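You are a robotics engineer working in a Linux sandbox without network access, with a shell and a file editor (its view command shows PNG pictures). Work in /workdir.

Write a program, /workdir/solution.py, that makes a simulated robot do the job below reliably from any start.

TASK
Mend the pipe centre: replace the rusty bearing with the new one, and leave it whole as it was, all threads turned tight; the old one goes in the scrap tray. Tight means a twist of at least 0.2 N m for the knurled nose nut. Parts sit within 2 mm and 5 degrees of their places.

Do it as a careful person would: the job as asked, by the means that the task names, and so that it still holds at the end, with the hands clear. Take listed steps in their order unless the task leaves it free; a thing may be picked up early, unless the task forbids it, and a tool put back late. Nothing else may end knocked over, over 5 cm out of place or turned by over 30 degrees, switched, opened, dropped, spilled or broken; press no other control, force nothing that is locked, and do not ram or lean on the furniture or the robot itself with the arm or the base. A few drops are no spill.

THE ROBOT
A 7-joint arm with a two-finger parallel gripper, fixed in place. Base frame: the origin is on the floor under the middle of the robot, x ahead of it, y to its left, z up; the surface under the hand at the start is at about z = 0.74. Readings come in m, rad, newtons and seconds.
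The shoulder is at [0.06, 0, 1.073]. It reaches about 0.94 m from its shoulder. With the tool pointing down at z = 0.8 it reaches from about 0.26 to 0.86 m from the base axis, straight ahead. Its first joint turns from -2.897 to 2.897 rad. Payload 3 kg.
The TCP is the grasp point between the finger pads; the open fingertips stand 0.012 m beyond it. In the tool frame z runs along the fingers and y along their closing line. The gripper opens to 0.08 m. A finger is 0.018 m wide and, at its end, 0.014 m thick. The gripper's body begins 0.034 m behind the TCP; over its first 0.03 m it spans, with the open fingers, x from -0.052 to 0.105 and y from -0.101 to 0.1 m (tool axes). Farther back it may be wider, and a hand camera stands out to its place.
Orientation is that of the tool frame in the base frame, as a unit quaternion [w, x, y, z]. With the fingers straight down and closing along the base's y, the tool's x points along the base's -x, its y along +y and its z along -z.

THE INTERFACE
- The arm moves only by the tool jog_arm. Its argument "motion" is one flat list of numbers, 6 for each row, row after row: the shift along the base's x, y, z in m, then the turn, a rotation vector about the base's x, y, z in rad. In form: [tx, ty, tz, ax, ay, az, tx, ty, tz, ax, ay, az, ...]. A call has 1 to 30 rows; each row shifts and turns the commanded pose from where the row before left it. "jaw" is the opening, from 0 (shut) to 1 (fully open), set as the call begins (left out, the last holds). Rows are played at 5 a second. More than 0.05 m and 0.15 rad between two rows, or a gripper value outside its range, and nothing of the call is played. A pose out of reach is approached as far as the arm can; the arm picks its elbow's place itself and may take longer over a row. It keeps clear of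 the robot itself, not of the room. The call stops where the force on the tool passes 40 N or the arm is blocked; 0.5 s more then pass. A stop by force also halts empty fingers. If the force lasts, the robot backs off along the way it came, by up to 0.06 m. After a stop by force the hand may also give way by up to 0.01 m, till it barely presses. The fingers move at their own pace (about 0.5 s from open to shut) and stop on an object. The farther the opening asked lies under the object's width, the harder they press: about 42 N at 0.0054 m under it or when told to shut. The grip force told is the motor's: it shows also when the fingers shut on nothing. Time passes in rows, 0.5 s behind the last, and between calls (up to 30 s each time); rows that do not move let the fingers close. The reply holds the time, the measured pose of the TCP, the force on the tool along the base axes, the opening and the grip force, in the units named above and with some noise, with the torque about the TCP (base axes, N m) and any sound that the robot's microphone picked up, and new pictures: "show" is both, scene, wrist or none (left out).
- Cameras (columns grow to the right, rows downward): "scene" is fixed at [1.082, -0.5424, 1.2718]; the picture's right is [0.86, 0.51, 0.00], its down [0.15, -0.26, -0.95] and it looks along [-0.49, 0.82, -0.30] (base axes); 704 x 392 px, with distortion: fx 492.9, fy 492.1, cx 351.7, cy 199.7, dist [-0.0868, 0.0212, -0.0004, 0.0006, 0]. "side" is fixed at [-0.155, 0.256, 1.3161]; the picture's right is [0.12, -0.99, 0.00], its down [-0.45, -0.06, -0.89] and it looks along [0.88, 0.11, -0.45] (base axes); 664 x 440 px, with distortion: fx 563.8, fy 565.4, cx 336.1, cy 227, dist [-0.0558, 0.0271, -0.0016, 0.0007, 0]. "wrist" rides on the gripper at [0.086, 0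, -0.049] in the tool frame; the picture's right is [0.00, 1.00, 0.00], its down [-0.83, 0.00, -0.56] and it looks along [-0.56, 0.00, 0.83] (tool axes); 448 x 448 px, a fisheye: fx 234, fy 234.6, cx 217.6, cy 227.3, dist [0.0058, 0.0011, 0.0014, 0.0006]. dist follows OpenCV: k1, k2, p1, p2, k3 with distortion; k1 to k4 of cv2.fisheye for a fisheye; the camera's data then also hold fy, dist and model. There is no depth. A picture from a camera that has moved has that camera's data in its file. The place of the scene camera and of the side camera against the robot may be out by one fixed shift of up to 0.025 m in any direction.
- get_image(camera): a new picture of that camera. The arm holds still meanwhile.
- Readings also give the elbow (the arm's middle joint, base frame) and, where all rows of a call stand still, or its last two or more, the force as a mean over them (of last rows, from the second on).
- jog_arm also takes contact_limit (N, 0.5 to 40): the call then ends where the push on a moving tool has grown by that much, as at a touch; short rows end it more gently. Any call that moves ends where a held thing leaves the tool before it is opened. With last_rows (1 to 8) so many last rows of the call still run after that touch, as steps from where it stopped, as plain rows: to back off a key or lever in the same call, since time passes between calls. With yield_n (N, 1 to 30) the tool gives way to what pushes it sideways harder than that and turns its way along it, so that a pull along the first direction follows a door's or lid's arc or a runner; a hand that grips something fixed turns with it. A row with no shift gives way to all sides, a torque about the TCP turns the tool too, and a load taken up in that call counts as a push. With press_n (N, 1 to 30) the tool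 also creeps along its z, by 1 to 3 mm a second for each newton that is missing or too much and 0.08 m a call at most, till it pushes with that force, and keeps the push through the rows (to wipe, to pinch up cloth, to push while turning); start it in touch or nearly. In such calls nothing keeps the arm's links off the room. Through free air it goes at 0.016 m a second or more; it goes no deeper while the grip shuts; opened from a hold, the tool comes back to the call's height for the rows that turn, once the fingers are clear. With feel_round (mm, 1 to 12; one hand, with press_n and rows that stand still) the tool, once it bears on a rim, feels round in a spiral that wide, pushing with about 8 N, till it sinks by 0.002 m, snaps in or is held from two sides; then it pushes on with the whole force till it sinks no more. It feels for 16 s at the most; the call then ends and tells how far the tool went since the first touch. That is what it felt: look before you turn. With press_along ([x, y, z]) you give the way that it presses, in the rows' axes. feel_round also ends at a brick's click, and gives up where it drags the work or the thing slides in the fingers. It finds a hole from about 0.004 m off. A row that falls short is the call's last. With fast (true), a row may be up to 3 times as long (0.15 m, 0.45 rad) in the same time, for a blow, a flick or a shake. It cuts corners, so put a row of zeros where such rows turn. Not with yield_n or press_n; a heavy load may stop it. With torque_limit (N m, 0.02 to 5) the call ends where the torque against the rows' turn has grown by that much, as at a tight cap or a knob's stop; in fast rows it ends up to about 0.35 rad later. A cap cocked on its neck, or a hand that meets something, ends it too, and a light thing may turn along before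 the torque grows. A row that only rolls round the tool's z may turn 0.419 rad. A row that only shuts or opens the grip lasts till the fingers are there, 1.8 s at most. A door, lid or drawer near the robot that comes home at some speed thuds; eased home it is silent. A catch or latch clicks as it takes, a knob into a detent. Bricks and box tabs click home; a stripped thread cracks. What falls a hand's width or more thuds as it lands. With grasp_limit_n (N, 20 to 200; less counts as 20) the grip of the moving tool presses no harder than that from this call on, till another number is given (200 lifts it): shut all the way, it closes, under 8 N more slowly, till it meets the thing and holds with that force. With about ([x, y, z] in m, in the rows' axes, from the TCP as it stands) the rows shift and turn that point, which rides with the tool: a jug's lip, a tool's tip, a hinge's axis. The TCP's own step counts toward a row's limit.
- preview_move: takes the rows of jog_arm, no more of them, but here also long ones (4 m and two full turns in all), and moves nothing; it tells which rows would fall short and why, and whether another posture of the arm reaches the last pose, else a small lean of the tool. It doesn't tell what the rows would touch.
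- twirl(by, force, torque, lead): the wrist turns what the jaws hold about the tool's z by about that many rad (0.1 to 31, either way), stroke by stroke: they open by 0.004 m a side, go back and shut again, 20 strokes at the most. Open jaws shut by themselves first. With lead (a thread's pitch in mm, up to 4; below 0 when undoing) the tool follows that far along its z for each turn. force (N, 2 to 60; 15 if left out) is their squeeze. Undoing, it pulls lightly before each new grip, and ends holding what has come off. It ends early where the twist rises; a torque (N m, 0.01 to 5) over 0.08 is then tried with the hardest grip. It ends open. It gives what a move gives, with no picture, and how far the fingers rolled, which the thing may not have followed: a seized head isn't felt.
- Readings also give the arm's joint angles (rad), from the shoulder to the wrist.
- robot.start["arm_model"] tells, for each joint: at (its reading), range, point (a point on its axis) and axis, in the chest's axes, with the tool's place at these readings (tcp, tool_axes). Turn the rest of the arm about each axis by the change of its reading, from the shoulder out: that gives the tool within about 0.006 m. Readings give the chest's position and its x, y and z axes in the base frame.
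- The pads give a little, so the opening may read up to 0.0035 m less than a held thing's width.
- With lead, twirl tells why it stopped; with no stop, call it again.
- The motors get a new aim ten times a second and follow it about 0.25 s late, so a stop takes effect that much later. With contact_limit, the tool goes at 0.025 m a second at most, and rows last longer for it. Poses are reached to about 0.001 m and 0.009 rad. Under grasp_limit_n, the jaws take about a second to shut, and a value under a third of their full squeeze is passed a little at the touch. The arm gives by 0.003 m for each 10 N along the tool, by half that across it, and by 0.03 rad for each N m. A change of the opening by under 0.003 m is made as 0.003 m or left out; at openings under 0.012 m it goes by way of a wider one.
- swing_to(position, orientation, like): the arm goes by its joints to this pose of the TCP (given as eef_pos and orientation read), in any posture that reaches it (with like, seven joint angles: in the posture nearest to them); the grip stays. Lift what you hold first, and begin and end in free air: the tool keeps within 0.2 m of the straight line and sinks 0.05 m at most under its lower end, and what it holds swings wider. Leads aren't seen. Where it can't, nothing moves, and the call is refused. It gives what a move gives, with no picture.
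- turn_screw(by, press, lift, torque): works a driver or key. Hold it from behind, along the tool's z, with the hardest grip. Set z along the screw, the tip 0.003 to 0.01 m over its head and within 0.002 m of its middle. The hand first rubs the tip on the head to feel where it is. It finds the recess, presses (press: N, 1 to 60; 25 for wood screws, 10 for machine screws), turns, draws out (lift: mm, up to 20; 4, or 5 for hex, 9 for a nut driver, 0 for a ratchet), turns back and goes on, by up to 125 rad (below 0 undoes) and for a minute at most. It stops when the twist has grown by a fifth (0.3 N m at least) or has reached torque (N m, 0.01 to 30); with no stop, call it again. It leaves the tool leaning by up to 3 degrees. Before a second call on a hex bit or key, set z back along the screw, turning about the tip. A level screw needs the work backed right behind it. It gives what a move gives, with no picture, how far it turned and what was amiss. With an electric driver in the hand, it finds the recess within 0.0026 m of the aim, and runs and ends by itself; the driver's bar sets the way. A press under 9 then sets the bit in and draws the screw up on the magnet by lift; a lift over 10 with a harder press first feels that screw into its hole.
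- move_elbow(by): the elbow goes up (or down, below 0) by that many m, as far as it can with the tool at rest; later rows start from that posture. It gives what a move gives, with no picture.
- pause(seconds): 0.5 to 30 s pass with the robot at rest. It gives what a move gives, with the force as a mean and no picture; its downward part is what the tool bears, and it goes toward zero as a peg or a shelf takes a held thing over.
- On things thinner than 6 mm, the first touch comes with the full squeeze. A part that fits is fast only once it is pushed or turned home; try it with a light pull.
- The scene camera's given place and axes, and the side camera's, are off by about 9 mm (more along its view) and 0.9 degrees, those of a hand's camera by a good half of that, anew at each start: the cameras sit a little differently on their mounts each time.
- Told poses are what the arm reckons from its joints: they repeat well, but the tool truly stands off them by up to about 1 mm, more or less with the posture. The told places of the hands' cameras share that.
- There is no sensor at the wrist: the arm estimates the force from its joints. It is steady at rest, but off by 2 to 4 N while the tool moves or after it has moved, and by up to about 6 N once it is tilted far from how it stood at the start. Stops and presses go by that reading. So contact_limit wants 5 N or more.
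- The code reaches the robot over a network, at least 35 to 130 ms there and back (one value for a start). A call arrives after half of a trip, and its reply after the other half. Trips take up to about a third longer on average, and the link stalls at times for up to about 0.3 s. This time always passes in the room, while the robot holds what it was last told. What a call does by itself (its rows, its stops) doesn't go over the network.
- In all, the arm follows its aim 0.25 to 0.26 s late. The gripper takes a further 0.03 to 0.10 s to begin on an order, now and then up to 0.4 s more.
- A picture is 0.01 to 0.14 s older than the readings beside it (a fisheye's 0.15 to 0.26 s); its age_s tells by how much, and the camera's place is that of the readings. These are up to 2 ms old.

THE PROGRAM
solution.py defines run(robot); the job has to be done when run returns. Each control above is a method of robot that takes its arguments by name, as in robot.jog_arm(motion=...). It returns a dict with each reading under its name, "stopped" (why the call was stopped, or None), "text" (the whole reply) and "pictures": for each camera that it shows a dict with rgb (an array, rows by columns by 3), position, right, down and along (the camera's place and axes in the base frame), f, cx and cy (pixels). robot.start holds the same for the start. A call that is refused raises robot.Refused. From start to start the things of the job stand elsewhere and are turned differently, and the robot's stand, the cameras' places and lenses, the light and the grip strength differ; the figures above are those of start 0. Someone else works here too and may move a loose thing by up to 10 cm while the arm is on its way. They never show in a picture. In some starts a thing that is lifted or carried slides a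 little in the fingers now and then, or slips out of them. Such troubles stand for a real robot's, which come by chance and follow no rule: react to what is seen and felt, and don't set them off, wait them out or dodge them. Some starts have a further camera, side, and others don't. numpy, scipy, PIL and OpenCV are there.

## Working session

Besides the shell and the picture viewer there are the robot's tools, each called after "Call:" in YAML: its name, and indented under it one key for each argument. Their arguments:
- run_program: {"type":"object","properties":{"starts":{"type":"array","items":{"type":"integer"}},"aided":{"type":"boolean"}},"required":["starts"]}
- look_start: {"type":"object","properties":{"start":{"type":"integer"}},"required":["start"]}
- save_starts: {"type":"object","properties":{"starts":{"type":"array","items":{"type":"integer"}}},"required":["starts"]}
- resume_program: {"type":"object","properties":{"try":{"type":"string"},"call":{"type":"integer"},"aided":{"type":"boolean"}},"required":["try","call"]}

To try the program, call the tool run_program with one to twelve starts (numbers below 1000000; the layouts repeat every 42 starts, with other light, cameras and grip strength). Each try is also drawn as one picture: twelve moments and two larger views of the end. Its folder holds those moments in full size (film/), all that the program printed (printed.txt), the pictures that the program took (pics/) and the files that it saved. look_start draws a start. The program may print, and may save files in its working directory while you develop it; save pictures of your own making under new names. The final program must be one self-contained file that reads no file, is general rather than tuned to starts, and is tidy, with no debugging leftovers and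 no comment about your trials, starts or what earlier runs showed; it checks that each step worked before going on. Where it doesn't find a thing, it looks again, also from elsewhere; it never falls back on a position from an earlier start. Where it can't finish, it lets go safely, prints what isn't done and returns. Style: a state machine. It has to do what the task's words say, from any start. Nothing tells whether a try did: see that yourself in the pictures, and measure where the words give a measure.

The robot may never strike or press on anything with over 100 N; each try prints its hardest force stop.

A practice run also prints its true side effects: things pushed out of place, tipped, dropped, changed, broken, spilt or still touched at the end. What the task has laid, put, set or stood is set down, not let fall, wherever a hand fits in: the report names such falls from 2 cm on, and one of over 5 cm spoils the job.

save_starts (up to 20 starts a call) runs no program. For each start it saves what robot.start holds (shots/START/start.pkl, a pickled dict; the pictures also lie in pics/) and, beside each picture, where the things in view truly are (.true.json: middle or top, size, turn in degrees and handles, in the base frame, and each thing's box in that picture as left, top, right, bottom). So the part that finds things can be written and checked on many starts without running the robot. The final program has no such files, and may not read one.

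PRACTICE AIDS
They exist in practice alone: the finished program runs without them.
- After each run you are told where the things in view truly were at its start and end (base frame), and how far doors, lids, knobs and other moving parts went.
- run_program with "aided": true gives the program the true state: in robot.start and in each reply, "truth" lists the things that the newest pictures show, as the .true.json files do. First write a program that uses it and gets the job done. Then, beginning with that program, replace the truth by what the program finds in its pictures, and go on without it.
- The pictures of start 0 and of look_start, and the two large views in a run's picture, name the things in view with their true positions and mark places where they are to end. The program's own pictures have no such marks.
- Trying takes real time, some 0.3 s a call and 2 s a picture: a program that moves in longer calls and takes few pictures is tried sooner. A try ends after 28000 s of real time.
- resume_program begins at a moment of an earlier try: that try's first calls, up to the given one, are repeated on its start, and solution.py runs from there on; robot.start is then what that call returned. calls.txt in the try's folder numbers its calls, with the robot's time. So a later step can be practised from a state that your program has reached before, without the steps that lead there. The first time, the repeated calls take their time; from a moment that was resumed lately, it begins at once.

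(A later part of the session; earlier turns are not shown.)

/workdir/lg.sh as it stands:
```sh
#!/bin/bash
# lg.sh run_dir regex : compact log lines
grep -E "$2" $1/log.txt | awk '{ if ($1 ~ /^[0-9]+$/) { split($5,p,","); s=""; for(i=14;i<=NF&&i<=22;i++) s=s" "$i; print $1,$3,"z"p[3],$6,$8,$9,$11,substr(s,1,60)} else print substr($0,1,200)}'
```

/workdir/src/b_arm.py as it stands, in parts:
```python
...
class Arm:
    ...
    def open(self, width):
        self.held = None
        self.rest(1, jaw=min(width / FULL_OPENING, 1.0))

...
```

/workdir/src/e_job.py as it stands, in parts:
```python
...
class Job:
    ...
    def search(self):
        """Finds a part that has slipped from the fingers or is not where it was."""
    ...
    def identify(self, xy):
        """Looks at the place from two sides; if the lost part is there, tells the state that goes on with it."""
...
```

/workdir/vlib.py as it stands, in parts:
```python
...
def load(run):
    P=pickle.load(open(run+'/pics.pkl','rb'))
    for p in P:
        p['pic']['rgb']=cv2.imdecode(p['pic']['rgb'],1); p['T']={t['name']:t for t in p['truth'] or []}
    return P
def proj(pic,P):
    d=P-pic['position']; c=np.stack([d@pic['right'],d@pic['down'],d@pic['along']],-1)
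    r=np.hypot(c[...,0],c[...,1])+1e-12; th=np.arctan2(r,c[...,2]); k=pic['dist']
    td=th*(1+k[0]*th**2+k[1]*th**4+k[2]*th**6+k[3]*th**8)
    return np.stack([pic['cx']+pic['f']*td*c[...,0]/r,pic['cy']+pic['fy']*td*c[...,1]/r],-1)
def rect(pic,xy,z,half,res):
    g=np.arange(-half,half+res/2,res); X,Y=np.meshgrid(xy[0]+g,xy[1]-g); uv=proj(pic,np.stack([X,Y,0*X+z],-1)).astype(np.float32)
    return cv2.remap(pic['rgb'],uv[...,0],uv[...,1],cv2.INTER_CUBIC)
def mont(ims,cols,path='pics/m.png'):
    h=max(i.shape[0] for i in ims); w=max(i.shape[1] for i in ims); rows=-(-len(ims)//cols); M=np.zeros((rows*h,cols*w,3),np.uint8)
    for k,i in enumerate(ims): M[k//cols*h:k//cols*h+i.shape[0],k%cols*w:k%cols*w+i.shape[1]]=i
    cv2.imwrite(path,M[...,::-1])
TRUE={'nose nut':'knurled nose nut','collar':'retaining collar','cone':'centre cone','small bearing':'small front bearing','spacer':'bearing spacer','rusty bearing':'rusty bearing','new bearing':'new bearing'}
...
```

```bash
cd /workdir; for s in 84 89 91; do echo == $s; ./lg.sh runs/019_start$s '###|tipped|examine 2' | sed "s/'centre': //; s/'yaw': /y/; s/'tilt': /t/; s/examine 2//" | cut -c1-140 | uniq | head -48; done
```

```text
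== 84
### fetch, spacer: the jaws shut to 0 mm, which is not the spacer
   tipped small bearing
    small bearing 0.68 err [ 0.8 -0.9] floor 0.003 lean 87 way 161 rival 0.50 {[0.489, 0.338, 0.756], y-112.0, t90}
    small bearing 0.48 err [ -99.2 -265.9] floor 0.000 lean 69 way 233 rival 0.37 {[0.489, 0.338, 0.756], y-112.0, t90}
    small bearing 0.50 err [ -91.2 -289.9] floor 0.000 lean 69 way 225 rival 0.34 {[0.489, 0.338, 0.756], y-112.0, t90}
    small bearing 0.53 err [ -62.2 -314.9] floor 0.013 lean 93 way 45 rival 0.41 {[0.489, 0.338, 0.756], y-112.0, t90}
    small bearing 0.65 err [-193.4 -217.2] floor 0.001 lean 66 way 229 rival 0.51 {[0.489, 0.338, 0.756], y-112.0, t90}
    small bearing 0.30 err [ 82.6 102.8] floor 0.010 lean 63 way 180 rival 0.19 {[0.489, 0.338, 0.756], y-112.0, t90}
    small bearing 0.66 err [-313.4 -211.2] floor 0.001 lean 116 way 4 rival 0.60 {[0.489, 0.338, 0.756], y-112.0, t90}
    small bearing 0.69 err [-299.4  -97.2] floor 0.014 lean 90 way 30 rival 0.63 {[0.489, 0.338, 0.756], y-112.0, t90}
    small bearing 0.54 err [-519.2  171. ] floor 0.009 lean 74 way 225 rival 0.43 {[0.489, 0.338, 0.756], y-112.0, t90}
    small bearing 0.32 err [-469.2  -21. ] floor 0.012 lean 81 way 105 rival 0.29 {[0.489, 0.338, 0.756], y-112.0, t90}
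    small bearing 0.44 err [69.8 66.2] floor 0.000 lean 57 way 169 rival 0.28 {[0.489, 0.338, 0.756], y-112.0, t90}
    small bearing 0.65 err [100.8 403.2] floor 0.017 lean 84 way 98 rival 0.54 {[0.489, 0.338, 0.756], y-112.0, t90}
    small bearing 0.56 err [160.8 307.2] floor 0.009 lean 57 way 53 rival 0.62 {[0.489, 0.338, 0.756], y-112.0, t90}
    small bearing 0.50 err [205.8  52.2] floor 0.000 lean 101 way 146 rival 0.38 {[0.489, 0.338, 0.756], y-112.0, t90}
    small bearing 0.39 err [-107.3  746. ] floor 0.001 lean 26 way 19 rival 0.33 {[0.489, 0.338, 0.756], y-112.0, t90}
    small bearing 0.61 err [-38.3 269. ] floor 0.001 lean 81 way 127 rival 0.54 {[0.489, 0.338, 0.756], y-112.0, t90}
    small bearing 0.61 err [-122.3  308. ] floor 0.014 lean 101 way 105 rival 0.70 {[0.489, 0.338, 0.756], y-112.0, t90}
### search, small bearing: it is nowhere to be seen
    small bearing 0.53 err [135.8  81.1] floor 0.000 lean 72 way 307 rival 0.62 {[0.489, 0.338, 0.756], y-112.0, t90}
    small bearing 0.48 err [ 80.8 109.1] floor 0.000 lean 52 way 172 rival 0.31 {[0.489, 0.338, 0.756], y-112.0, t90}
    small bearing 0.44 err [133.8  18.1] floor 0.000 lean 90 way 90 rival 0.34 {[0.489, 0.338, 0.756], y-112.0, t90}
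    small bearing 0.59 err [213.8  51.1] floor 0.017 lean 101 way -15 rival 0.48 {[0.489, 0.338, 0.756], y-112.0, t90}
    small bearing 0.50 err [111.9  24.1] floor 0.000 lean 90 way 86 rival 0.42 {[0.489, 0.338, 0.756], y-112.0, t90}
    small bearing 0.49 err [68.9 68.1] floor 0.000 lean 52 way 173 rival 0.31 {[0.489, 0.338, 0.756], y-112.0, t90}
    small bearing 0.48 err [-438.4   87.8] floor 0.000 lean 81 way 45 rival 0.56 {[0.489, 0.338, 0.756], y-112.0, t90}
    small bearing 0.67 err [ 0.1 -1.2] floor 0.002 lean 90 way 165 rival 0.50 {[0.489, 0.338, 0.756], y-112.0, t90}
### fetch, small bearing: a turn of the hand was stopped
   tipped cone
    cone 0.41 err [169.8  -4.9] floor 0.014 lean 57 way 30 rival 0.08 {[0.347, 0.596, 0.76], y87.0, t180}
    cone 0.66 err [108.8  32.1] floor 0.000 lean 90 way 285 rival 0.01 {[0.347, 0.596, 0.76], y87.0, t180}
    cone 0.50 err [309.8  43.1] floor 0.000 lean 84 way 53 rival 0.23 {[0.347, 0.596, 0.76], y87.0, t180}
    cone 0.72 err [  74.8 -154.9] floor 0.000 lean 90 way 120 rival -0.01 {[0.347, 0.596, 0.76], y87.0, t180}
### fetch_awkward, cone: the jaws shut to 0 mm, which is not the cone
    cone 0.59 err [ 278.1 -174.6] floor 0.000 lean 112 way 109 rival 0.29 {[0.347, 0.596, 0.76], y87.0, t180}
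    cone 0.64 err [-4.9 11.4] floor 0.004 lean 106 way 116 rival 0.16 {[0.347, 0.596, 0.76], y87.0, t180}
    cone 0.42 err [140.1  -8.6] floor 0.022 lean 115 way 98 rival 0.14 {[0.347, 0.596, 0.76], y87.0, t180}
    cone 0.71 err [  71.6 -162.2] floor 0.000 lean 87 way 143 rival -0.00 {[0.347, 0.596, 0.76], y87.0, t180}
    cone 0.58 err [  50.6 -517.2] floor 0.000 lean 115 way 60 rival 0.09 {[0.347, 0.596, 0.76], y87.0, t180}
    cone 0.57 err [138.9   1.1] floor 0.000 lean 90 way 90 rival 0.11 {[0.347, 0.596, 0.76], y87.0, t180}
    cone 0.60 err [ 300.9 -182.9] floor 0.000 lean 96 way 56 rival 0.15 {[0.347, 0.596, 0.76], y87.0, t180}
    cone 0.68 err [ 1.8 -1. ] floor 0.000 lean 180 way 0 rival 0.61 {[0.347, 0.596, 0.76], y87.0, t180}
    cone 0.64 err [244.5 143.3] floor 0.009 lean 113 way 120 rival 0.12 {[0.347, 0.596, 0.76], y87.0, t180}
    cone 0.68 err [ 1.5 -0.7] floor 0.000 lean 180 way -15 rival 0.50 {[0.347, 0.596, 0.76], y87.0, t180}
    cone 0.67 err [ 1.5 -0.7] floor 0.000 lean 180 way 0 rival 0.56 {[0.347, 0.596, 0.76], y87.0, t180}
    cone 0.68 err [ 270.8 -178.8] floor 0.000 lean 112 way 131 rival 0.24 {[0.347, 0.596, 0.76], y87.0, t180}
    cone 0.69 err [ 1.7 -1. ] floor 0.000 lean 180 way -4 rival 0.49 {[0.347, 0.596, 0.76], y87.0, t180}
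== 89
### park, nose nut: it slipped out of the fingers
    nose nut 0.90 err [0.3 0.2] floor 0.000 lean 0 way 0 rival 0.56 {[0.539, 0.509, 0.746], y110.0, t0}
### park, collar: it slipped out of the fingers
    collar 0.95 err [ 0.1 -0.5] floor 0.000 lean -0 way 274 rival 0.75 {[0.21, 0.352, 0.744], y-89.0, t180}
   tipped new bearing
    new bearing 0.00 err [-21.9 385.3] floor 0.014 lean 90 way 90 rival 0.00 {[0.337, 0.679, 0.76], y112.0, t90}
    new bearing 0.00 err [-54.9 389.3] floor 0.014 lean 90 way 90 rival 0.00 {[0.337, 0.679, 0.76], y112.0, t90}
    new bearing 0.44 err [148.1  51.3] floor 0.009 lean 73 way 60 rival 0.48 {[0.337, 0.679, 0.76], y112.0, t90}
    new bearing 0.41 err [ 28.5 120. ] floor 0.014 lean 67 way 64 rival 0.46 {[0.337, 0.679, 0.76], y112.0, t90}
    new bearing 0.42 err [  6.5 135. ] floor 0.009 lean 69 way 60 rival 0.49 {[0.337, 0.679, 0.76], y112.0, t90}
    new bearing 0.62 err [-0.5  0.1] floor 0.000 lean 90 way 19 rival 0.53 {[0.337, 0.679, 0.76], y112.0, t90}
    new bearing 0.37 err [ 204.2 -355.3] floor 0.000 lean 69 way 71 rival 0.48 {[0.337, 0.679, 0.76], y112.0, t90}
    new bearing 0.54 err [-125.3 -326.4] floor 0.000 lean 80 way 307 rival 0.75 {[0.337, 0.679, 0.76], y112.0, t90}
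### search, new bearing: it is nowhere to be seen
    new bearing 0.51 err [-126.1 -330.1] floor 0.000 lean 29 way -22 rival 0.95 {[0.337, 0.679, 0.76], y112.0, t90}
    new bearing 0.61 err [-0.1 -0.1] floor 0.000 lean 90 way 19 rival 0.49 {[0.337, 0.679, 0.76], y112.0, t90}
    new bearing 0.57 err [ 37.9 -78.1] floor 0.005 lean 79 way 131 rival 0.57 {[0.337, 0.679, 0.76], y112.0, t90}
    new bearing 0.46 err [ 60.5 147. ] floor 0.018 lean 95 way 308 rival 0.49 {[0.337, 0.679, 0.76], y112.0, t90}
    new bearing 0.44 err [152.5  47. ] floor 0.012 lean 67 way 60 rival 0.45 {[0.337, 0.679, 0.76], y112.0, t90}
    new bearing 0.37 err [  76.5 -138. ] floor 0.001 lean 87 way 90 rival 0.37 {[0.337, 0.679, 0.76], y112.0, t90}
    new bearing 0.55 err [ 32.5 -87.9] floor 0.010 lean 79 way 135 rival 0.58 {[0.337, 0.679, 0.76], y112.0, t90}
    new bearing 0.46 err [ 144.5 -388.9] floor 0.019 lean 96 way 161 rival 0.52 {[0.337, 0.679, 0.76], y112.0, t90}
    new bearing 0.47 err [ 146.5 -382.9] floor 0.019 lean 96 way 165 rival 0.50 {[0.337, 0.679, 0.76], y112.0, t90}
    new bearing 0.53 err [349.2 -33.2] floor 0.000 lean 90 way 135 rival 0.51 {[0.337, 0.679, 0.76], y112.0, t90}
    new bearing 0.37 err [ 613.2 -188.2] floor 0.014 lean 46 way 38 rival 0.30 {[0.337, 0.679, 0.76], y112.0, t90}
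### search, new bearing: it is nowhere to be seen
    new bearing 0.44 err [119.9  75.9] floor 0.000 lean 90 way 75 rival 0.49 {[0.337, 0.679, 0.76], y112.0, t90}
    new bearing 0.50 err [ 14.9 136.9] floor 0.000 lean 84 way 71 rival 0.51 {[0.337, 0.679, 0.76], y112.0, t90}
    new bearing 0.45 err [140.9  63.9] floor 0.000 lean 90 way 75 rival 0.54 {[0.337, 0.679, 0.76], y112.0, t90}
    new bearing 0.55 err [-0.1  0.9] floor 0.000 lean 90 way 22 rival 0.42 {[0.337, 0.679, 0.76], y112.0, t90}
    new bearing 0.47 err [303.1 -37.7] floor 0.000 lean 90 way 60 rival 0.49 {[0.337, 0.679, 0.76], y112.0, t90}
    new bearing 0.53 err [ 58.1 160.3] floor 0.007 lean 73 way 105 rival 0.51 {[0.337, 0.679, 0.76], y112.0, t90}
    new bearing 0.31 err [ 125.5 -162. ] floor 0.014 lean 73 way 135 rival 0.33 {[0.337, 0.679, 0.76], y112.0, t90}
    new bearing 0.32 err [ 91.5 -92. ] floor 0.000 lean 93 way 4 rival 0.34 {[0.337, 0.679, 0.76], y112.0, t90}
    new bearing 0.42 err [ 138.5 -257.9] floor 0.000 lean 66 way 274 rival 0.67 {[0.337, 0.679, 0.76], y112.0, t90}
    new bearing 0.47 err [ -59.5 -138.9] floor 0.025 lean 11 way 244 rival 0.64 {[0.337, 0.679, 0.76], y112.0, t90}
    new bearing 0.29 err [ 601.2 -171.3] floor 0.000 lean 79 way 49 rival 0.24 {[0.337, 0.679, 0.76], y112.0, t90}
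    new bearing 0.08 err [ 593.2 -136.3] floor 0.000 lean 0 way 0 rival 0.12 {[0.337, 0.679, 0.76], y112.0, t90}
    new bearing 0.49 err [304.2 -38.3] floor 0.000 lean 84 way 64 rival 0.51 {[0.337, 0.679, 0.76], y112.0, t90}
    new bearing 0.51 err [107.2 125.7] floor 0.007 lean 84 way 45 rival 0.53 {[0.337, 0.679, 0.76], y112.0, t90}
    new bearing 0.39 err [-345.2 -263.4] floor 0.007 lean 90 way 26 rival 0.52 {[0.337, 0.679, 0.76], y112.0, t90}
    new bearing 0.35 err [ 158.8 -371.4] floor 0.000 lean 60 way 176 rival 0.49 {[0.337, 0.679, 0.76], y112.0, t90}
    new bearing 0.33 err [ 215.8 -405.4] floor 0.001 lean 17 way 274 rival 0.84 {[0.337, 0.679, 0.76], y112.0, t90}
    new bearing 0.40 err [ 173.2 -450.2] floor 0.000 lean 79 way 75 rival 0.55 {[0.337, 0.679, 0.76], y112.0, t90}
    new bearing 0.38 err [ 256.2 -453.2] floor 0.000 lean 90 way 90 rival 0.50 {[0.337, 0.679, 0.76], y112.0, t90}
    new bearing 0.31 err [385.2  18.8] floor 0.003 lean 84 way 139 rival 0.29 {[0.337, 0.679, 0.76], y112.0, t90}
    new bearing 0.35 err [ 206.2 -355.2] floor 0.000 lean 63 way 71 rival 0.44 {[0.337, 0.679, 0.76], y112.0, t90}
    new bearing 0.46 err [-175.3 -471.4] floor 0.007 lean 90 way 97 rival 0.45 {[0.337, 0.679, 0.76], y112.0, t90}
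== 91
   tipped cone
    cone 0.69 err [-42.9 199.6] floor 0.000 lean 86 way 67 rival 0.01 {[0.75, 0.216, 0.76], y-86.0, t180}
    cone 0.86 err [ 6.1 26.6] floor 0.000 lean 109 way 75 rival 0.15 {[0.75, 0.216, 0.76], y-86.0, t180}
### park, cone: something is in the way
### give_up, cone: something is in the way
### Not done: the cone is not in its place; the collar is not in its place; the nose nut is not in its place; the nose nut is not tight
```

```bash
cd /workdir && cat > e5.py <<'E'
from vlib import *
import glob,sys
ims=[]
for run in sorted(glob.glob('runs/019_*')):
    P=load(run); seen={}
    for p in P:
        if p['held'] or p['state'][0]!='search': continue
        t=p['T'].get(TRUE[p['part']])
        if not t or p['part'] not in sys.argv[1].split(','): continue
        if p['part']!='cone' and t['tilt']%180<10 or t['tilt']<10: continue
        c=np.array(t['centre']); d=np.hypot(*(c[:2]-p['pos'][:2])); key=(p['part'],t['tilt'],*np.round(c,2))
        if d<.05 and p['pos'][2]<.89 and seen.get(key,0)<2:
            seen[key]=seen.get(key,0)+1
            uv=proj(p['pic'],c); x,y=int(uv[0]),int(uv[1]); h=45 if p['part']!='cone' else 70
            im=cv2.copyMakeBorder(p['pic']['rgb'],h,h,h,h,0)[y:y+2*h,x:x+2*h]; im=cv2.resize(im,(200,200),interpolation=cv2.INTER_CUBIC)
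            cv2.putText(im,'%s #%d t%d'%(run[14:],p['n'],t['tilt']),(3,14),0,.45,(255,255,0)); ims.append(im)
mont(ims[:30],6); print(len(ims))
E
python3 e5.py "small bearing,new bearing,cone"
```

```text
16
```

View /workdir/pics/m.png

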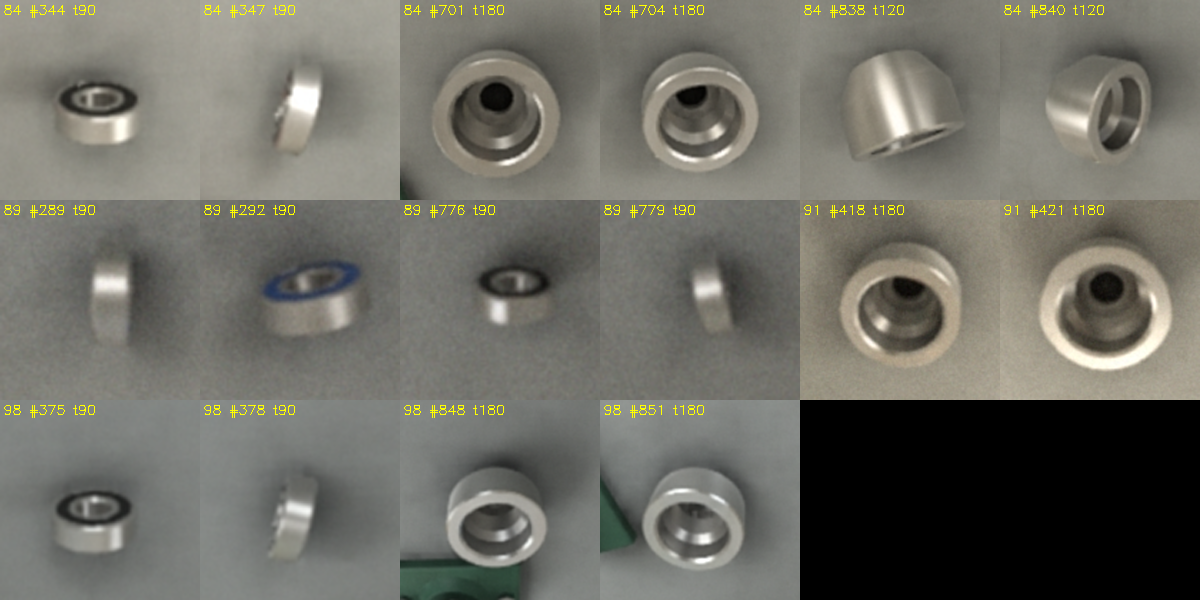

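```bash
cd /workdir && cat > lg2.sh <<'E'
#!/bin/bash
# lg2.sh run : troubles and true examinations only
./lg.sh $1 '###|tipped|examine 2|examine 3' | sed "s/'centre': //; s/'yaw': /y/; s/'tilt': /t/; s/examine [23]//" | python3 -c "
import sys,re
f=[]
for l in sys.stdin:
    m=re.search(r'(\d\.\d\d) err \[ *(\S+) +(\S+?) *\]',l)
    if m and max(abs(float(m[2])),abs(float(m[3])))>30 and float(m[1])<.7: f.append(m[1]); continue
    if f: print('      false x%d max %s'%(len(f),max(f))); f=[]
    print(l.rstrip()[:135])
" | uniq
E
chmod +x lg2.sh; for s in 95 98 101; do echo == $s; ./lg2.sh runs/019_start$s | head -40; done
```

```text
== 95
   tipped new bearing
    new bearing 0.88 err [ 0.6 -0. ] floor 0.000 lean -0 way 37 rival 0.42 {[0.308, 0.713, 0.746], y114.0, t180}
### fetch, spacer: the jaws shut to 0 mm, which is not the spacer
   tipped small bearing
    small bearing 0.86 err [ 0.6 -1. ] floor 0.000 lean 3 way 199 rival 0.52 {[0.405, 0.442, 0.745], y-52.0, t180}
### fetch, cone: it slipped out of the fingers
    cone 0.70 err [ 96.5 -94.4] floor 0.000 lean 90 way 150 rival 0.02 {[0.215, 0.554, 0.76], y-46.0, t0}
    cone 0.82 err [-0.5 -0.4] floor 0.000 lean 0 way -26 rival 0.62 {[0.215, 0.554, 0.76], y-46.0, t0}
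### fit, cone: it slipped out of the fingers
      false x2 max 0.69
    cone 0.85 err [ 0.6 -0.5] floor 0.001 lean 0 way 0 rival 0.56 {[0.269, 0.569, 0.76], y-45.0, t0}
   tipped collar
    collar 0.90 err [-29.4 265. ] floor 0.000 lean 0 way -15 rival 0.71 {[0.322, 0.455, 0.744], y-46.0, t0}
### fit, collar: it slipped out of the fingers
    collar 0.95 err [ -7.7 239.2] floor 0.000 lean -0 way 64 rival 0.72 {[0.322, 0.455, 0.744], y-46.0, t0}
### fetch_awkward, collar: it slipped out of the fingers
    collar 0.96 err [ -6.8 239.1] floor 0.000 lean -0 way 19 rival 0.73 {[0.322, 0.455, 0.744], y-46.0, t0}
### fetch, nose nut: it slipped out of the fingers
    nose nut 0.87 err [-178.4  280.9] floor 0.000 lean 0 way 0 rival 0.58 {[0.523, 0.534, 0.746], y120.0, t0}
### The nose nut holds against 0.28 N m.
### Done: the pipe centre is mended.
== 98
   tipped new bearing
    new bearing 0.89 err [-1.6  0.1] floor 0.000 lean -0 way 15 rival 0.41 {[0.311, 0.586, 0.746], y-100.0, t180}
   tipped spacer
    spacer 0.87 err [-0.6  0.1] floor 0.000 lean -0 way 293 rival 0.67 {[0.35, 0.527, 0.746], y82.0, t180}
   tipped small bearing
    small bearing 0.58 err [ 1.4 -1.9] floor 0.004 lean 87 way 165 rival 0.43 {[0.384, 0.533, 0.756], y-106.0, t90}
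      false x3 max 0.62
    small bearing 0.78 err [64.3 73.4] floor 0.010 lean 81 way 120 rival 0.65 {[0.384, 0.533, 0.756], y-106.0, t90}
### fetch_awkward, small bearing: something is in the way of the fingers
      false x11 max 0.69
    small bearing 0.59 err [-1.  -0.5] floor 0.000 lean 90 way 165 rival 0.47 {[0.384, 0.533, 0.756], y-106.0, t90}
      false x2 max 0.58
    small bearing 0.70 err [104.7 326.2] floor 0.000 lean 46 way 53 rival 0.66 {[0.384, 0.533, 0.756], y-106.0, t90}
      false x8 max 0.66
### search, small bearing: it is nowhere to be seen
      false x7 max 0.62
    small bearing 0.57 err [ 0.3 -0.6] floor 0.003 lean 87 way 165 rival 0.39 {[0.384, 0.533, 0.756], y-106.0, t90}
    small bearing 0.70 err [259.  -40.3] floor 0.000 lean -0 way 30 rival 0.98 {[0.384, 0.533, 0.756], y-106.0, t90}
      false x4 max 0.68
### fetch_awkward, small bearing: it lies where the hand cannot get at it
### fetch, small bearing: it is not where it should lie
    small bearing 0.72 err [225.2 210.2] floor 0.005 lean 57 way 45 rival 0.70 {[0.384, 0.533, 0.756], y-106.0, t90}
### fetch_awkward, small bearing: it lies where the hand cannot get at it
### fetch, small bearing: it is not where it should lie
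    small bearing 0.59 err [-0.4 -1.2] floor 0.002 lean 87 way 165 rival 0.39 {[0.384, 0.533, 0.756], y-106.0, t90}
      false x1 max 0.59
    small bearing 0.77 err [189.6 230.8] floor 0.011 lean 54 way 53 rival 0.70 {[0.384, 0.533, 0.756], y-106.0, t90}
### fetch_awkward, small bearing: it lies where the hand cannot get at it
### fetch, small bearing: it is not where it should lie
    small bearing 0.71 err [-0.1 -1.4] floor 0.003 lean 87 way 165 rival 0.48 {[0.384, 0.533, 0.756], y-106.0, t90}
   tipped cone
    cone 0.71 err [93.4 77.1] floor 0.026 lean 95 way 94 rival 0.05 {[0.426, 0.55, 0.76], y-173.0, t180}
### fetch_awkward, cone: it lies where the hand cannot get at it
### fetch, cone: it is not where it should lie
      false x1 max 0.64
    cone 0.65 err [-0.1 -0.9] floor 0.000 lean 180 way -19 rival 0.48 {[0.426, 0.55, 0.76], y-173.0, t180}
      false x7 max 0.68
    cone 0.71 err [106.6  79.8] floor 0.014 lean 90 way 60 rival 0.08 {[0.426, 0.55, 0.76], y-173.0, t180}
### fetch_awkward, cone: it lies where the hand cannot get at it
### fetch, cone: it is not where it should lie
== 101
### park, cone: it slipped out of the fingers
    cone 0.83 err [ 0.1 -0.9] floor 0.001 lean 0 way 0 rival 0.56 {[0.472, 0.474, 0.76], y-76.0, t0}
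### lift_off, spacer: it slipped out of the fingers
   tipped new bearing
    new bearing 0.90 err [-27.9 -22.3] floor 0.000 lean -6 way 255 rival 0.44 {[0.372, 0.714, 0.791], y128.0, t88}
   tipped spacer
    spacer 0.87 err [-13.9 -11.3] floor 0.000 lean 0 way 0 rival 0.68 {[0.313, 0.633, 0.792], y129.0, t88}
   tipped small bearing
    small bearing 0.85 err [-19.9   1.7] floor 0.003 lean -0 way 225 rival 0.48 {[0.313, 0.634, 0.784], y84.0, t88}
### fetch, cone: something is in the way of the fingers
### fetch, cone: it slipped out of the fingers
    cone 0.73 err [-157.5   74.3] floor 0.000 lean 86 way 90 rival -0.00 {[0.469, 0.479, 0.76], y-78.0, t0}
      false x1 max 0.68
    cone 0.83 err [ 0.5 -0.7] floor 0.000 lean 0 way 0 rival 0.57 {[0.469, 0.479, 0.76], y-78.0, t0}
### fetch, cone: it slipped out of the fingers
    cone 0.73 err [-153.5   74.3] floor 0.000 lean 86 way 86 rival -0.00 {[0.469, 0.48, 0.76], y-77.0, t0}
    cone 0.82 err [0.5 0.3] floor 0.000 lean 0 way 0 rival 0.62 {[0.469, 0.48, 0.76], y-77.0, t0}
### fetch, cone: it slipped out of the fingers
    cone 0.73 err [-157.    71.5] floor 0.000 lean 90 way 105 rival -0.00 {[0.471, 0.482, 0.76], y-83.0, t0}
    cone 0.81 err [ 0.  -0.5] floor 0.000 lean 0 way -22 rival 0.54 {[0.471, 0.482, 0.76], y-83.0, t0}
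   tipped collar
    collar 0.94 err [1.000e-01 1.187e+02] floor 0.000 lean 87 way 124 rival 0.60 {[0.313, 0.535, 0.744], y-52.0, t0}
### fetch, nose nut: it slipped out of the fingers
    nose nut 0.88 err [-21.9 -62.5] floor 0.000 lean 6 way 217 rival 0.55 {[0.593, 0.533, 0.746], y106.0, t1}
### The nose nut holds against 0.30 N m.
### Done: the pipe centre is mended.
```

```bash
cd /workdir && grep -B4 -m2 '### fetch, cone' runs/019_start101/log.txt | cut -c1-210; grep -B3 '### fetch, cone: it slip' runs/019_start101/log.txt runs/019_start89/log.txt -h | cut -c1-170; grep -B3 '### fetch, small bearing: a turn' runs/019_start84/log.txt | cut -c1-250; python3 - <<'E'
from vlib import *
for s in (95,101):
    P=load('runs/019_start%d'%s); print(s,[(p['n'],len(p['T'])) for p in P][10::4])
E
```

```text
443 t686 fetch2.open.rest[cone] n1 p0.4720,0.4732,0.8751 e-0.1,0.2,0.0 y3.206(-0.005) t-0.006 F1,1,1.1 T0.05 w79.9 g0 el+0.01 {'jaw': 1.0} 
444 t689 fetch2.travel[cone] n9 p0.4688,0.4699,0.8751 e-0.0,-0.5,0.0 y4.006(+0.009) t0.790 F0,2,2.7 T0.05 w79.9 g0 el+0.06  
445 t690 fetch2.descend[cone] n5 p0.4688,0.4707,0.8344 e-0.0,0.3,42.6 y3.997(-0.000) t0.779 F0,1,1.2 T0.25 w79.9 g0 el+0.01   out of reach, approached as far as the arm can: row 3 (row 3: joint 6 at its end (1 
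446 t691 fetch2.descend.lower[cone] n12 p0.4690,0.4712,0.8293 e0.2,0.8,72.5 y3.997(-0.000) t0.779 F0,1,2.2 T0.16 w79.9 g0 el+0.01 {'contact_limit': 10}  out of reach, approached as far as the arm can: row 3 (ro
### fetch, cone: something is in the way of the fingers
--
454 t704 fetch2.fetch.travel[cone] n7 p0.4707,0.4750,0.9483 e-0.4,0.9,21.7 y2.424(-0.003) t-0.002 F-0,0,1.5 T0.12 w79.9 g0 el+0.10  
455 t705 fetch2.fetch.travel[cone] n2 p0.4714,0.4753,0.8969 e0.3,1.2,21.9 y2.428(+0.001) t-0.003 F-1,1,1.4 T0.11 w79.9 g0 el+0.11  
456 t706 fetch2.fetch.descend[cone] n5 p0.4716,0.4744,0.8074 e0.5,0.3,6.2 y2.428(+0.001) t0.000 F1,1,1.4 T-0.07 w79.9 g0 el+0.11  
457 t709 fetch2.fetch.descend.lower[cone] n12 p0.4708,0.4738,0.7729 e-0.3,-0.3,6.7 y2.429(+0.001) t-0.002 F-1,0,1.0 T0.10 w79.9 g0 el+0.12 {'contact_limit': 10} 
### fetch, cone: something is in the way of the fingers
472 t730 fetch2.fetch.take_hold.grip.rest[cone] n1 p0.4712,0.4739,0.7675 e-0.4,-0.2,1.3 y0.848(-0.008) t-0.001 F0,2,1.9 T0.15 w57.6 g41 el+0.16 {'jaw': 0.0} 
473 t730 fetch2.fetch.take_hold.grip.rest[cone] n1 p0.4712,0.4739,0.7675 e-0.4,-0.2,1.3 y0.848(-0.008) t-0.001 F0,2,2.1 T0.12 w57.6 g41 el+0.16 {'jaw': 0.0} 
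474 t732 fetch2.fetch[cone] n6 p0.4705,0.4743,0.8415 e-1.1,0.2,-41.2 y0.849(-0.006) t-0.003 F-1,1,0.6 T0.25 w0.0 g32 el+0.16  stopped in row 4: the held thing left the to
### fetch, cone: it slipped out of the fingers
--
510 t804 fetch2.fetch.take_hold.grip.rest[cone] n1 p0.4692,0.4791,0.7658 e0.2,0.3,-0.4 y0.863(-0.001) t-0.000 F-0,2,1.0 T-0.04 w57.4 g42 el+0.16 {'jaw': 0.0} 
511 t805 fetch2.fetch.take_hold.grip.rest[cone] n1 p0.4692,0.4791,0.7658 e0.2,0.3,-0.4 y0.863(-0.001) t-0.000 F0,2,1.4 T-0.03 w57.4 g41 el+0.16 {'jaw': 0.0} 
512 t807 fetch2.fetch[cone] n6 p0.4685,0.4793,0.8831 e-0.5,0.5,0.4 y0.865(+0.001) t0.003 F-1,1,1.2 T0.15 w0.0 g32 el+0.15  stopped in row 6: the held thing left the tool;
### fetch, cone: it slipped out of the fingers
--
543 t864 fetch2.fetch.take_hold.grip.rest[cone] n1 p0.4690,0.4799,0.7660 e-0.5,0.1,-0.2 y2.437(+0.002) t-0.001 F0,0,2.2 T0.12 w57.4 g41 el+0.12 {'jaw': 0.0} 
544 t865 fetch2.fetch.take_hold.grip.rest[cone] n1 p0.4690,0.4799,0.7660 e-0.5,0.1,-0.2 y2.437(+0.002) t0.001 F-0,-1,1.6 T0.14 w57.4 g41 el+0.12 {'jaw': 0.0} 
545 t867 fetch2.fetch[cone] n6 p0.4690,0.4795,0.8830 e-0.5,-0.3,0.3 y2.437(+0.002) t-0.002 F-0,0,0.6 T0.13 w11.6 g0 el+0.11  stopped in row 6: the held thing left the too
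### fetch, cone: it slipped out of the fingers
--
985 t1779 fetch2.take_hold.grip.rest[cone] n1 p0.2741,0.5429,0.7570 e-0.3,0.7,-0.1 y2.230(-0.006) t0.783 F0,-0,-3.6 T-0.19 w57.7 g50 el+0.19 {'jaw': 0.0} 
986 t1780 fetch2.take_hold.grip.rest[cone] n1 p0.2742,0.5429,0.7571 e-0.2,0.7,0.0 y2.230(-0.005) t0.785 F0,1,-4.0 T-0.26 w57.7 g50 el+0.19 {'jaw': 0.0} 
987 t1782 fetch2[cone] n6 p0.2739,0.5426,0.8624 e-0.5,0.4,-12.6 y2.233(-0.003) t0.781 F1,1,-4.7 T-0.26 w0.0 g34 el+0.20  stopped in row 6: the held thing left the tool; t
### fetch, cone: it slipped out of the fingers
548 t911 fetch2.fetch.grip.rest[small] n1 p0.4899,0.3389,0.7530 e0.6,0.4,-0.6 y1.455(+0.002) t0.000 F1,2,-0.1 T0.00 w30.7 g52 el-0.10 {'jaw': 0.0} 
549 t912 fetch2.fetch.open.rest[small] n1 p0.4899,0.3389,0.7531 e0.6,0.4,-0.5 y1.455(+0.002) t0.000 F1,2,-0.2 T0.00 w53.7 g0 el-0.10 {'jaw': 0.6749999999999999} 
550 t913 fetch2.fetch.roll[small] n4 p0.4892,0.3381,0.7525 e-0.1,-0.4,-1.1 y0.959(+1.077) t0.003 F2,3,-0.6 T0.15 w53.7 g0 el-0.08  stopped in row 3: the force on the tool passed its limit at 40 N (the readings are from after the stop); the commanded 
### fetch, small bearing: a turn of the hand was stopped
95 [(29, 7), (131, 8), (170, 10), (210, 11), (243, 7), (304, 10), (331, 9), (383, 10), (445, 9), (458, 7), (486, 9), (498, 9), (552, 0), (577, 0), (605, 0), (629, 0), (682, 0), (706, 0)]
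101 [(30, 7), (131, 7), (161, 10), (220, 9), (263, 0), (317, 8), (343, 0), (395, 0), (462, 9), (489, 8), (501, 9), (527, 9), (554, 9), (566, 9), (620, 0), (673, 0), (699, 0)]
```

View /workdir/runs/019_start101/film.png

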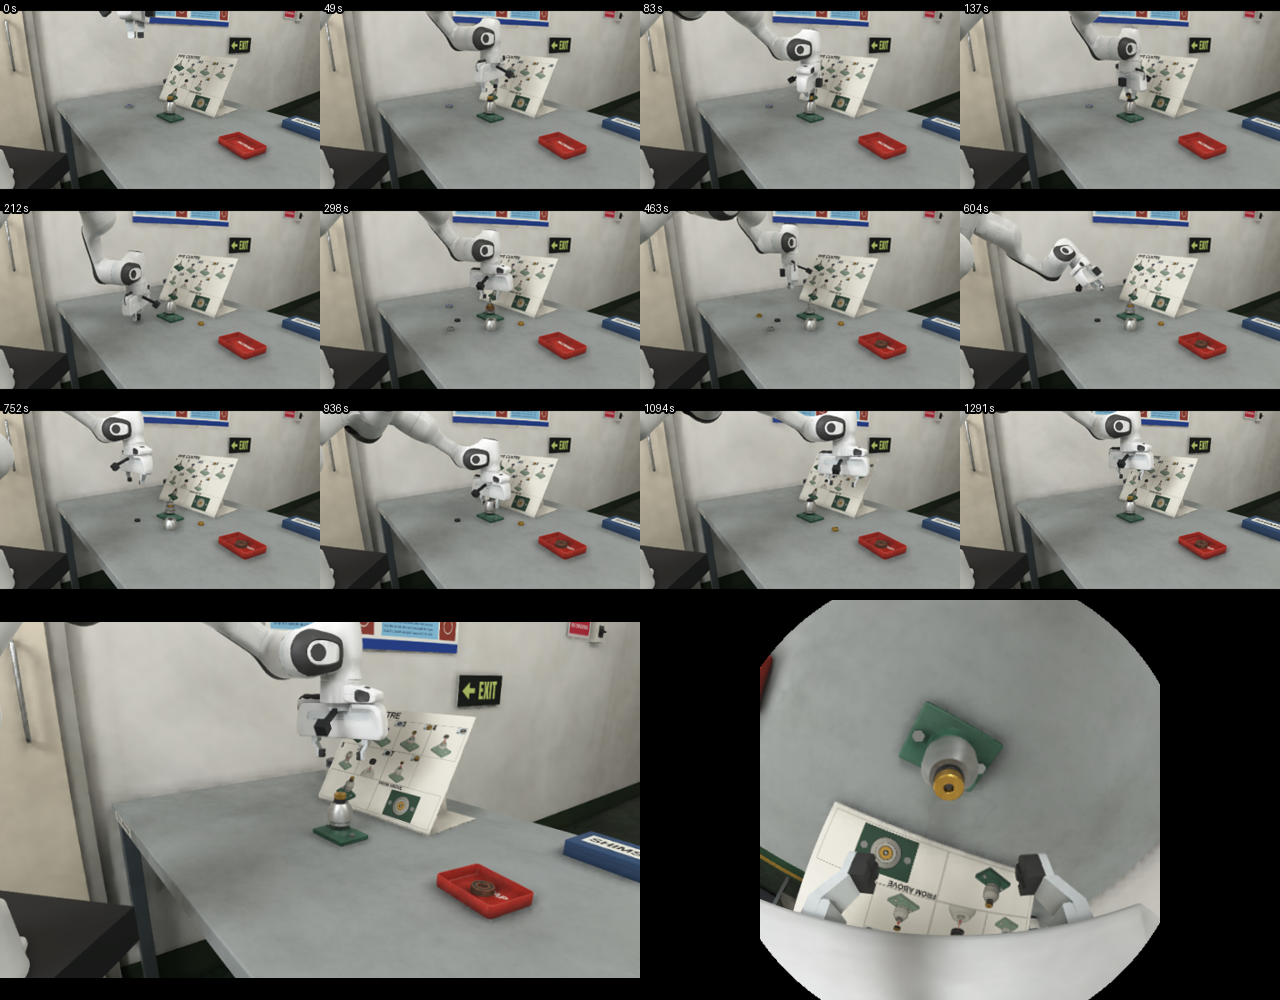

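```bash
cd /workdir
grep -m2 'out of reach' runs/019_start101/log.txt | cut -c150-700; cat > mk1.py <<'E'
# dataset of identify() view groups: (run, part, pics, guess xy, truth or None)
from vlib import *
import glob,re,sys
D=[]
for run in sorted(sum((glob.glob('runs/%s_*'%r) for r in sys.argv[1:]),[])):
    P={p['n']:p for p in load(run)}; last=[]
    for l in open(run+'/log.txt'):
        w=l.split()
        if w and w[0].isdigit() and int(w[0]) in P: last.append(P[int(w[0])])
        m=re.match(r'\s+examine ([23]) (.*?) (\d\.\d\d) err \[ *(\S+) +(\S+?) *\] floor (\S+) lean (\S+) way (\S+) .*centre\': \[(.*?)\].*tilt\': (\d+)',l)
        if m:
            pics=last[-int(m[1]):]; c=np.array(eval(m[9])); xy=c[:2]+np.array([float(m[4]),float(m[5])])/1000
            fresh=all(TRUE[m[2]] in p['T'] for p in pics); stale=not all(p['T'] for p in pics)
            if stale: continue
            true=fresh and np.hypot(*(xy-c[:2]))<(.035 if m[2]=='cone' else .02)
            D.append(dict(run=run[5:],part=m[2],pics=pics,xy=xy,true=true,c=c,tilt=int(m[10]),score=float(m[3]),lean=float(m[7]),floor=float(m[6])))
pickle.dump(D,open('ident.pkl','wb')); print(len(D),sum(d['true'] for d in D))
F=sorted([d for d in D if not d['true']],key=lambda d:-d['score']); ims=[]; seen=[]
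for d in F:
    if any(r==d['run'] and np.hypot(*(d['xy']-x))<.04 for r,x in seen): continue
    seen.append((d['run'],d['xy']))
    for p in d['pics'][:2]:
        im=rect(p['pic'],d['xy'],.76+d['floor'],.05,.00067).copy(); cv2.putText(im,'%s %s %.2f'%(d['run'][9:],d['part'][:4],d['score']),(3,14),0,.45,(255,255,0)); ims.append(im)
mont(ims[:40],8)
E
python3 mk1.py 019
```

```text
d as far as the arm can: row 3 (row 3: joint 6 at its end (1 is at the shoulder); short by 0.009 m and 0.0 rad)
0}  out of reach, approached as far as the arm can: row 3 (row 3: joint 6 at its end (1 is at the shoulder); short by 0.004 m and 0.0 rad)
234 43
```

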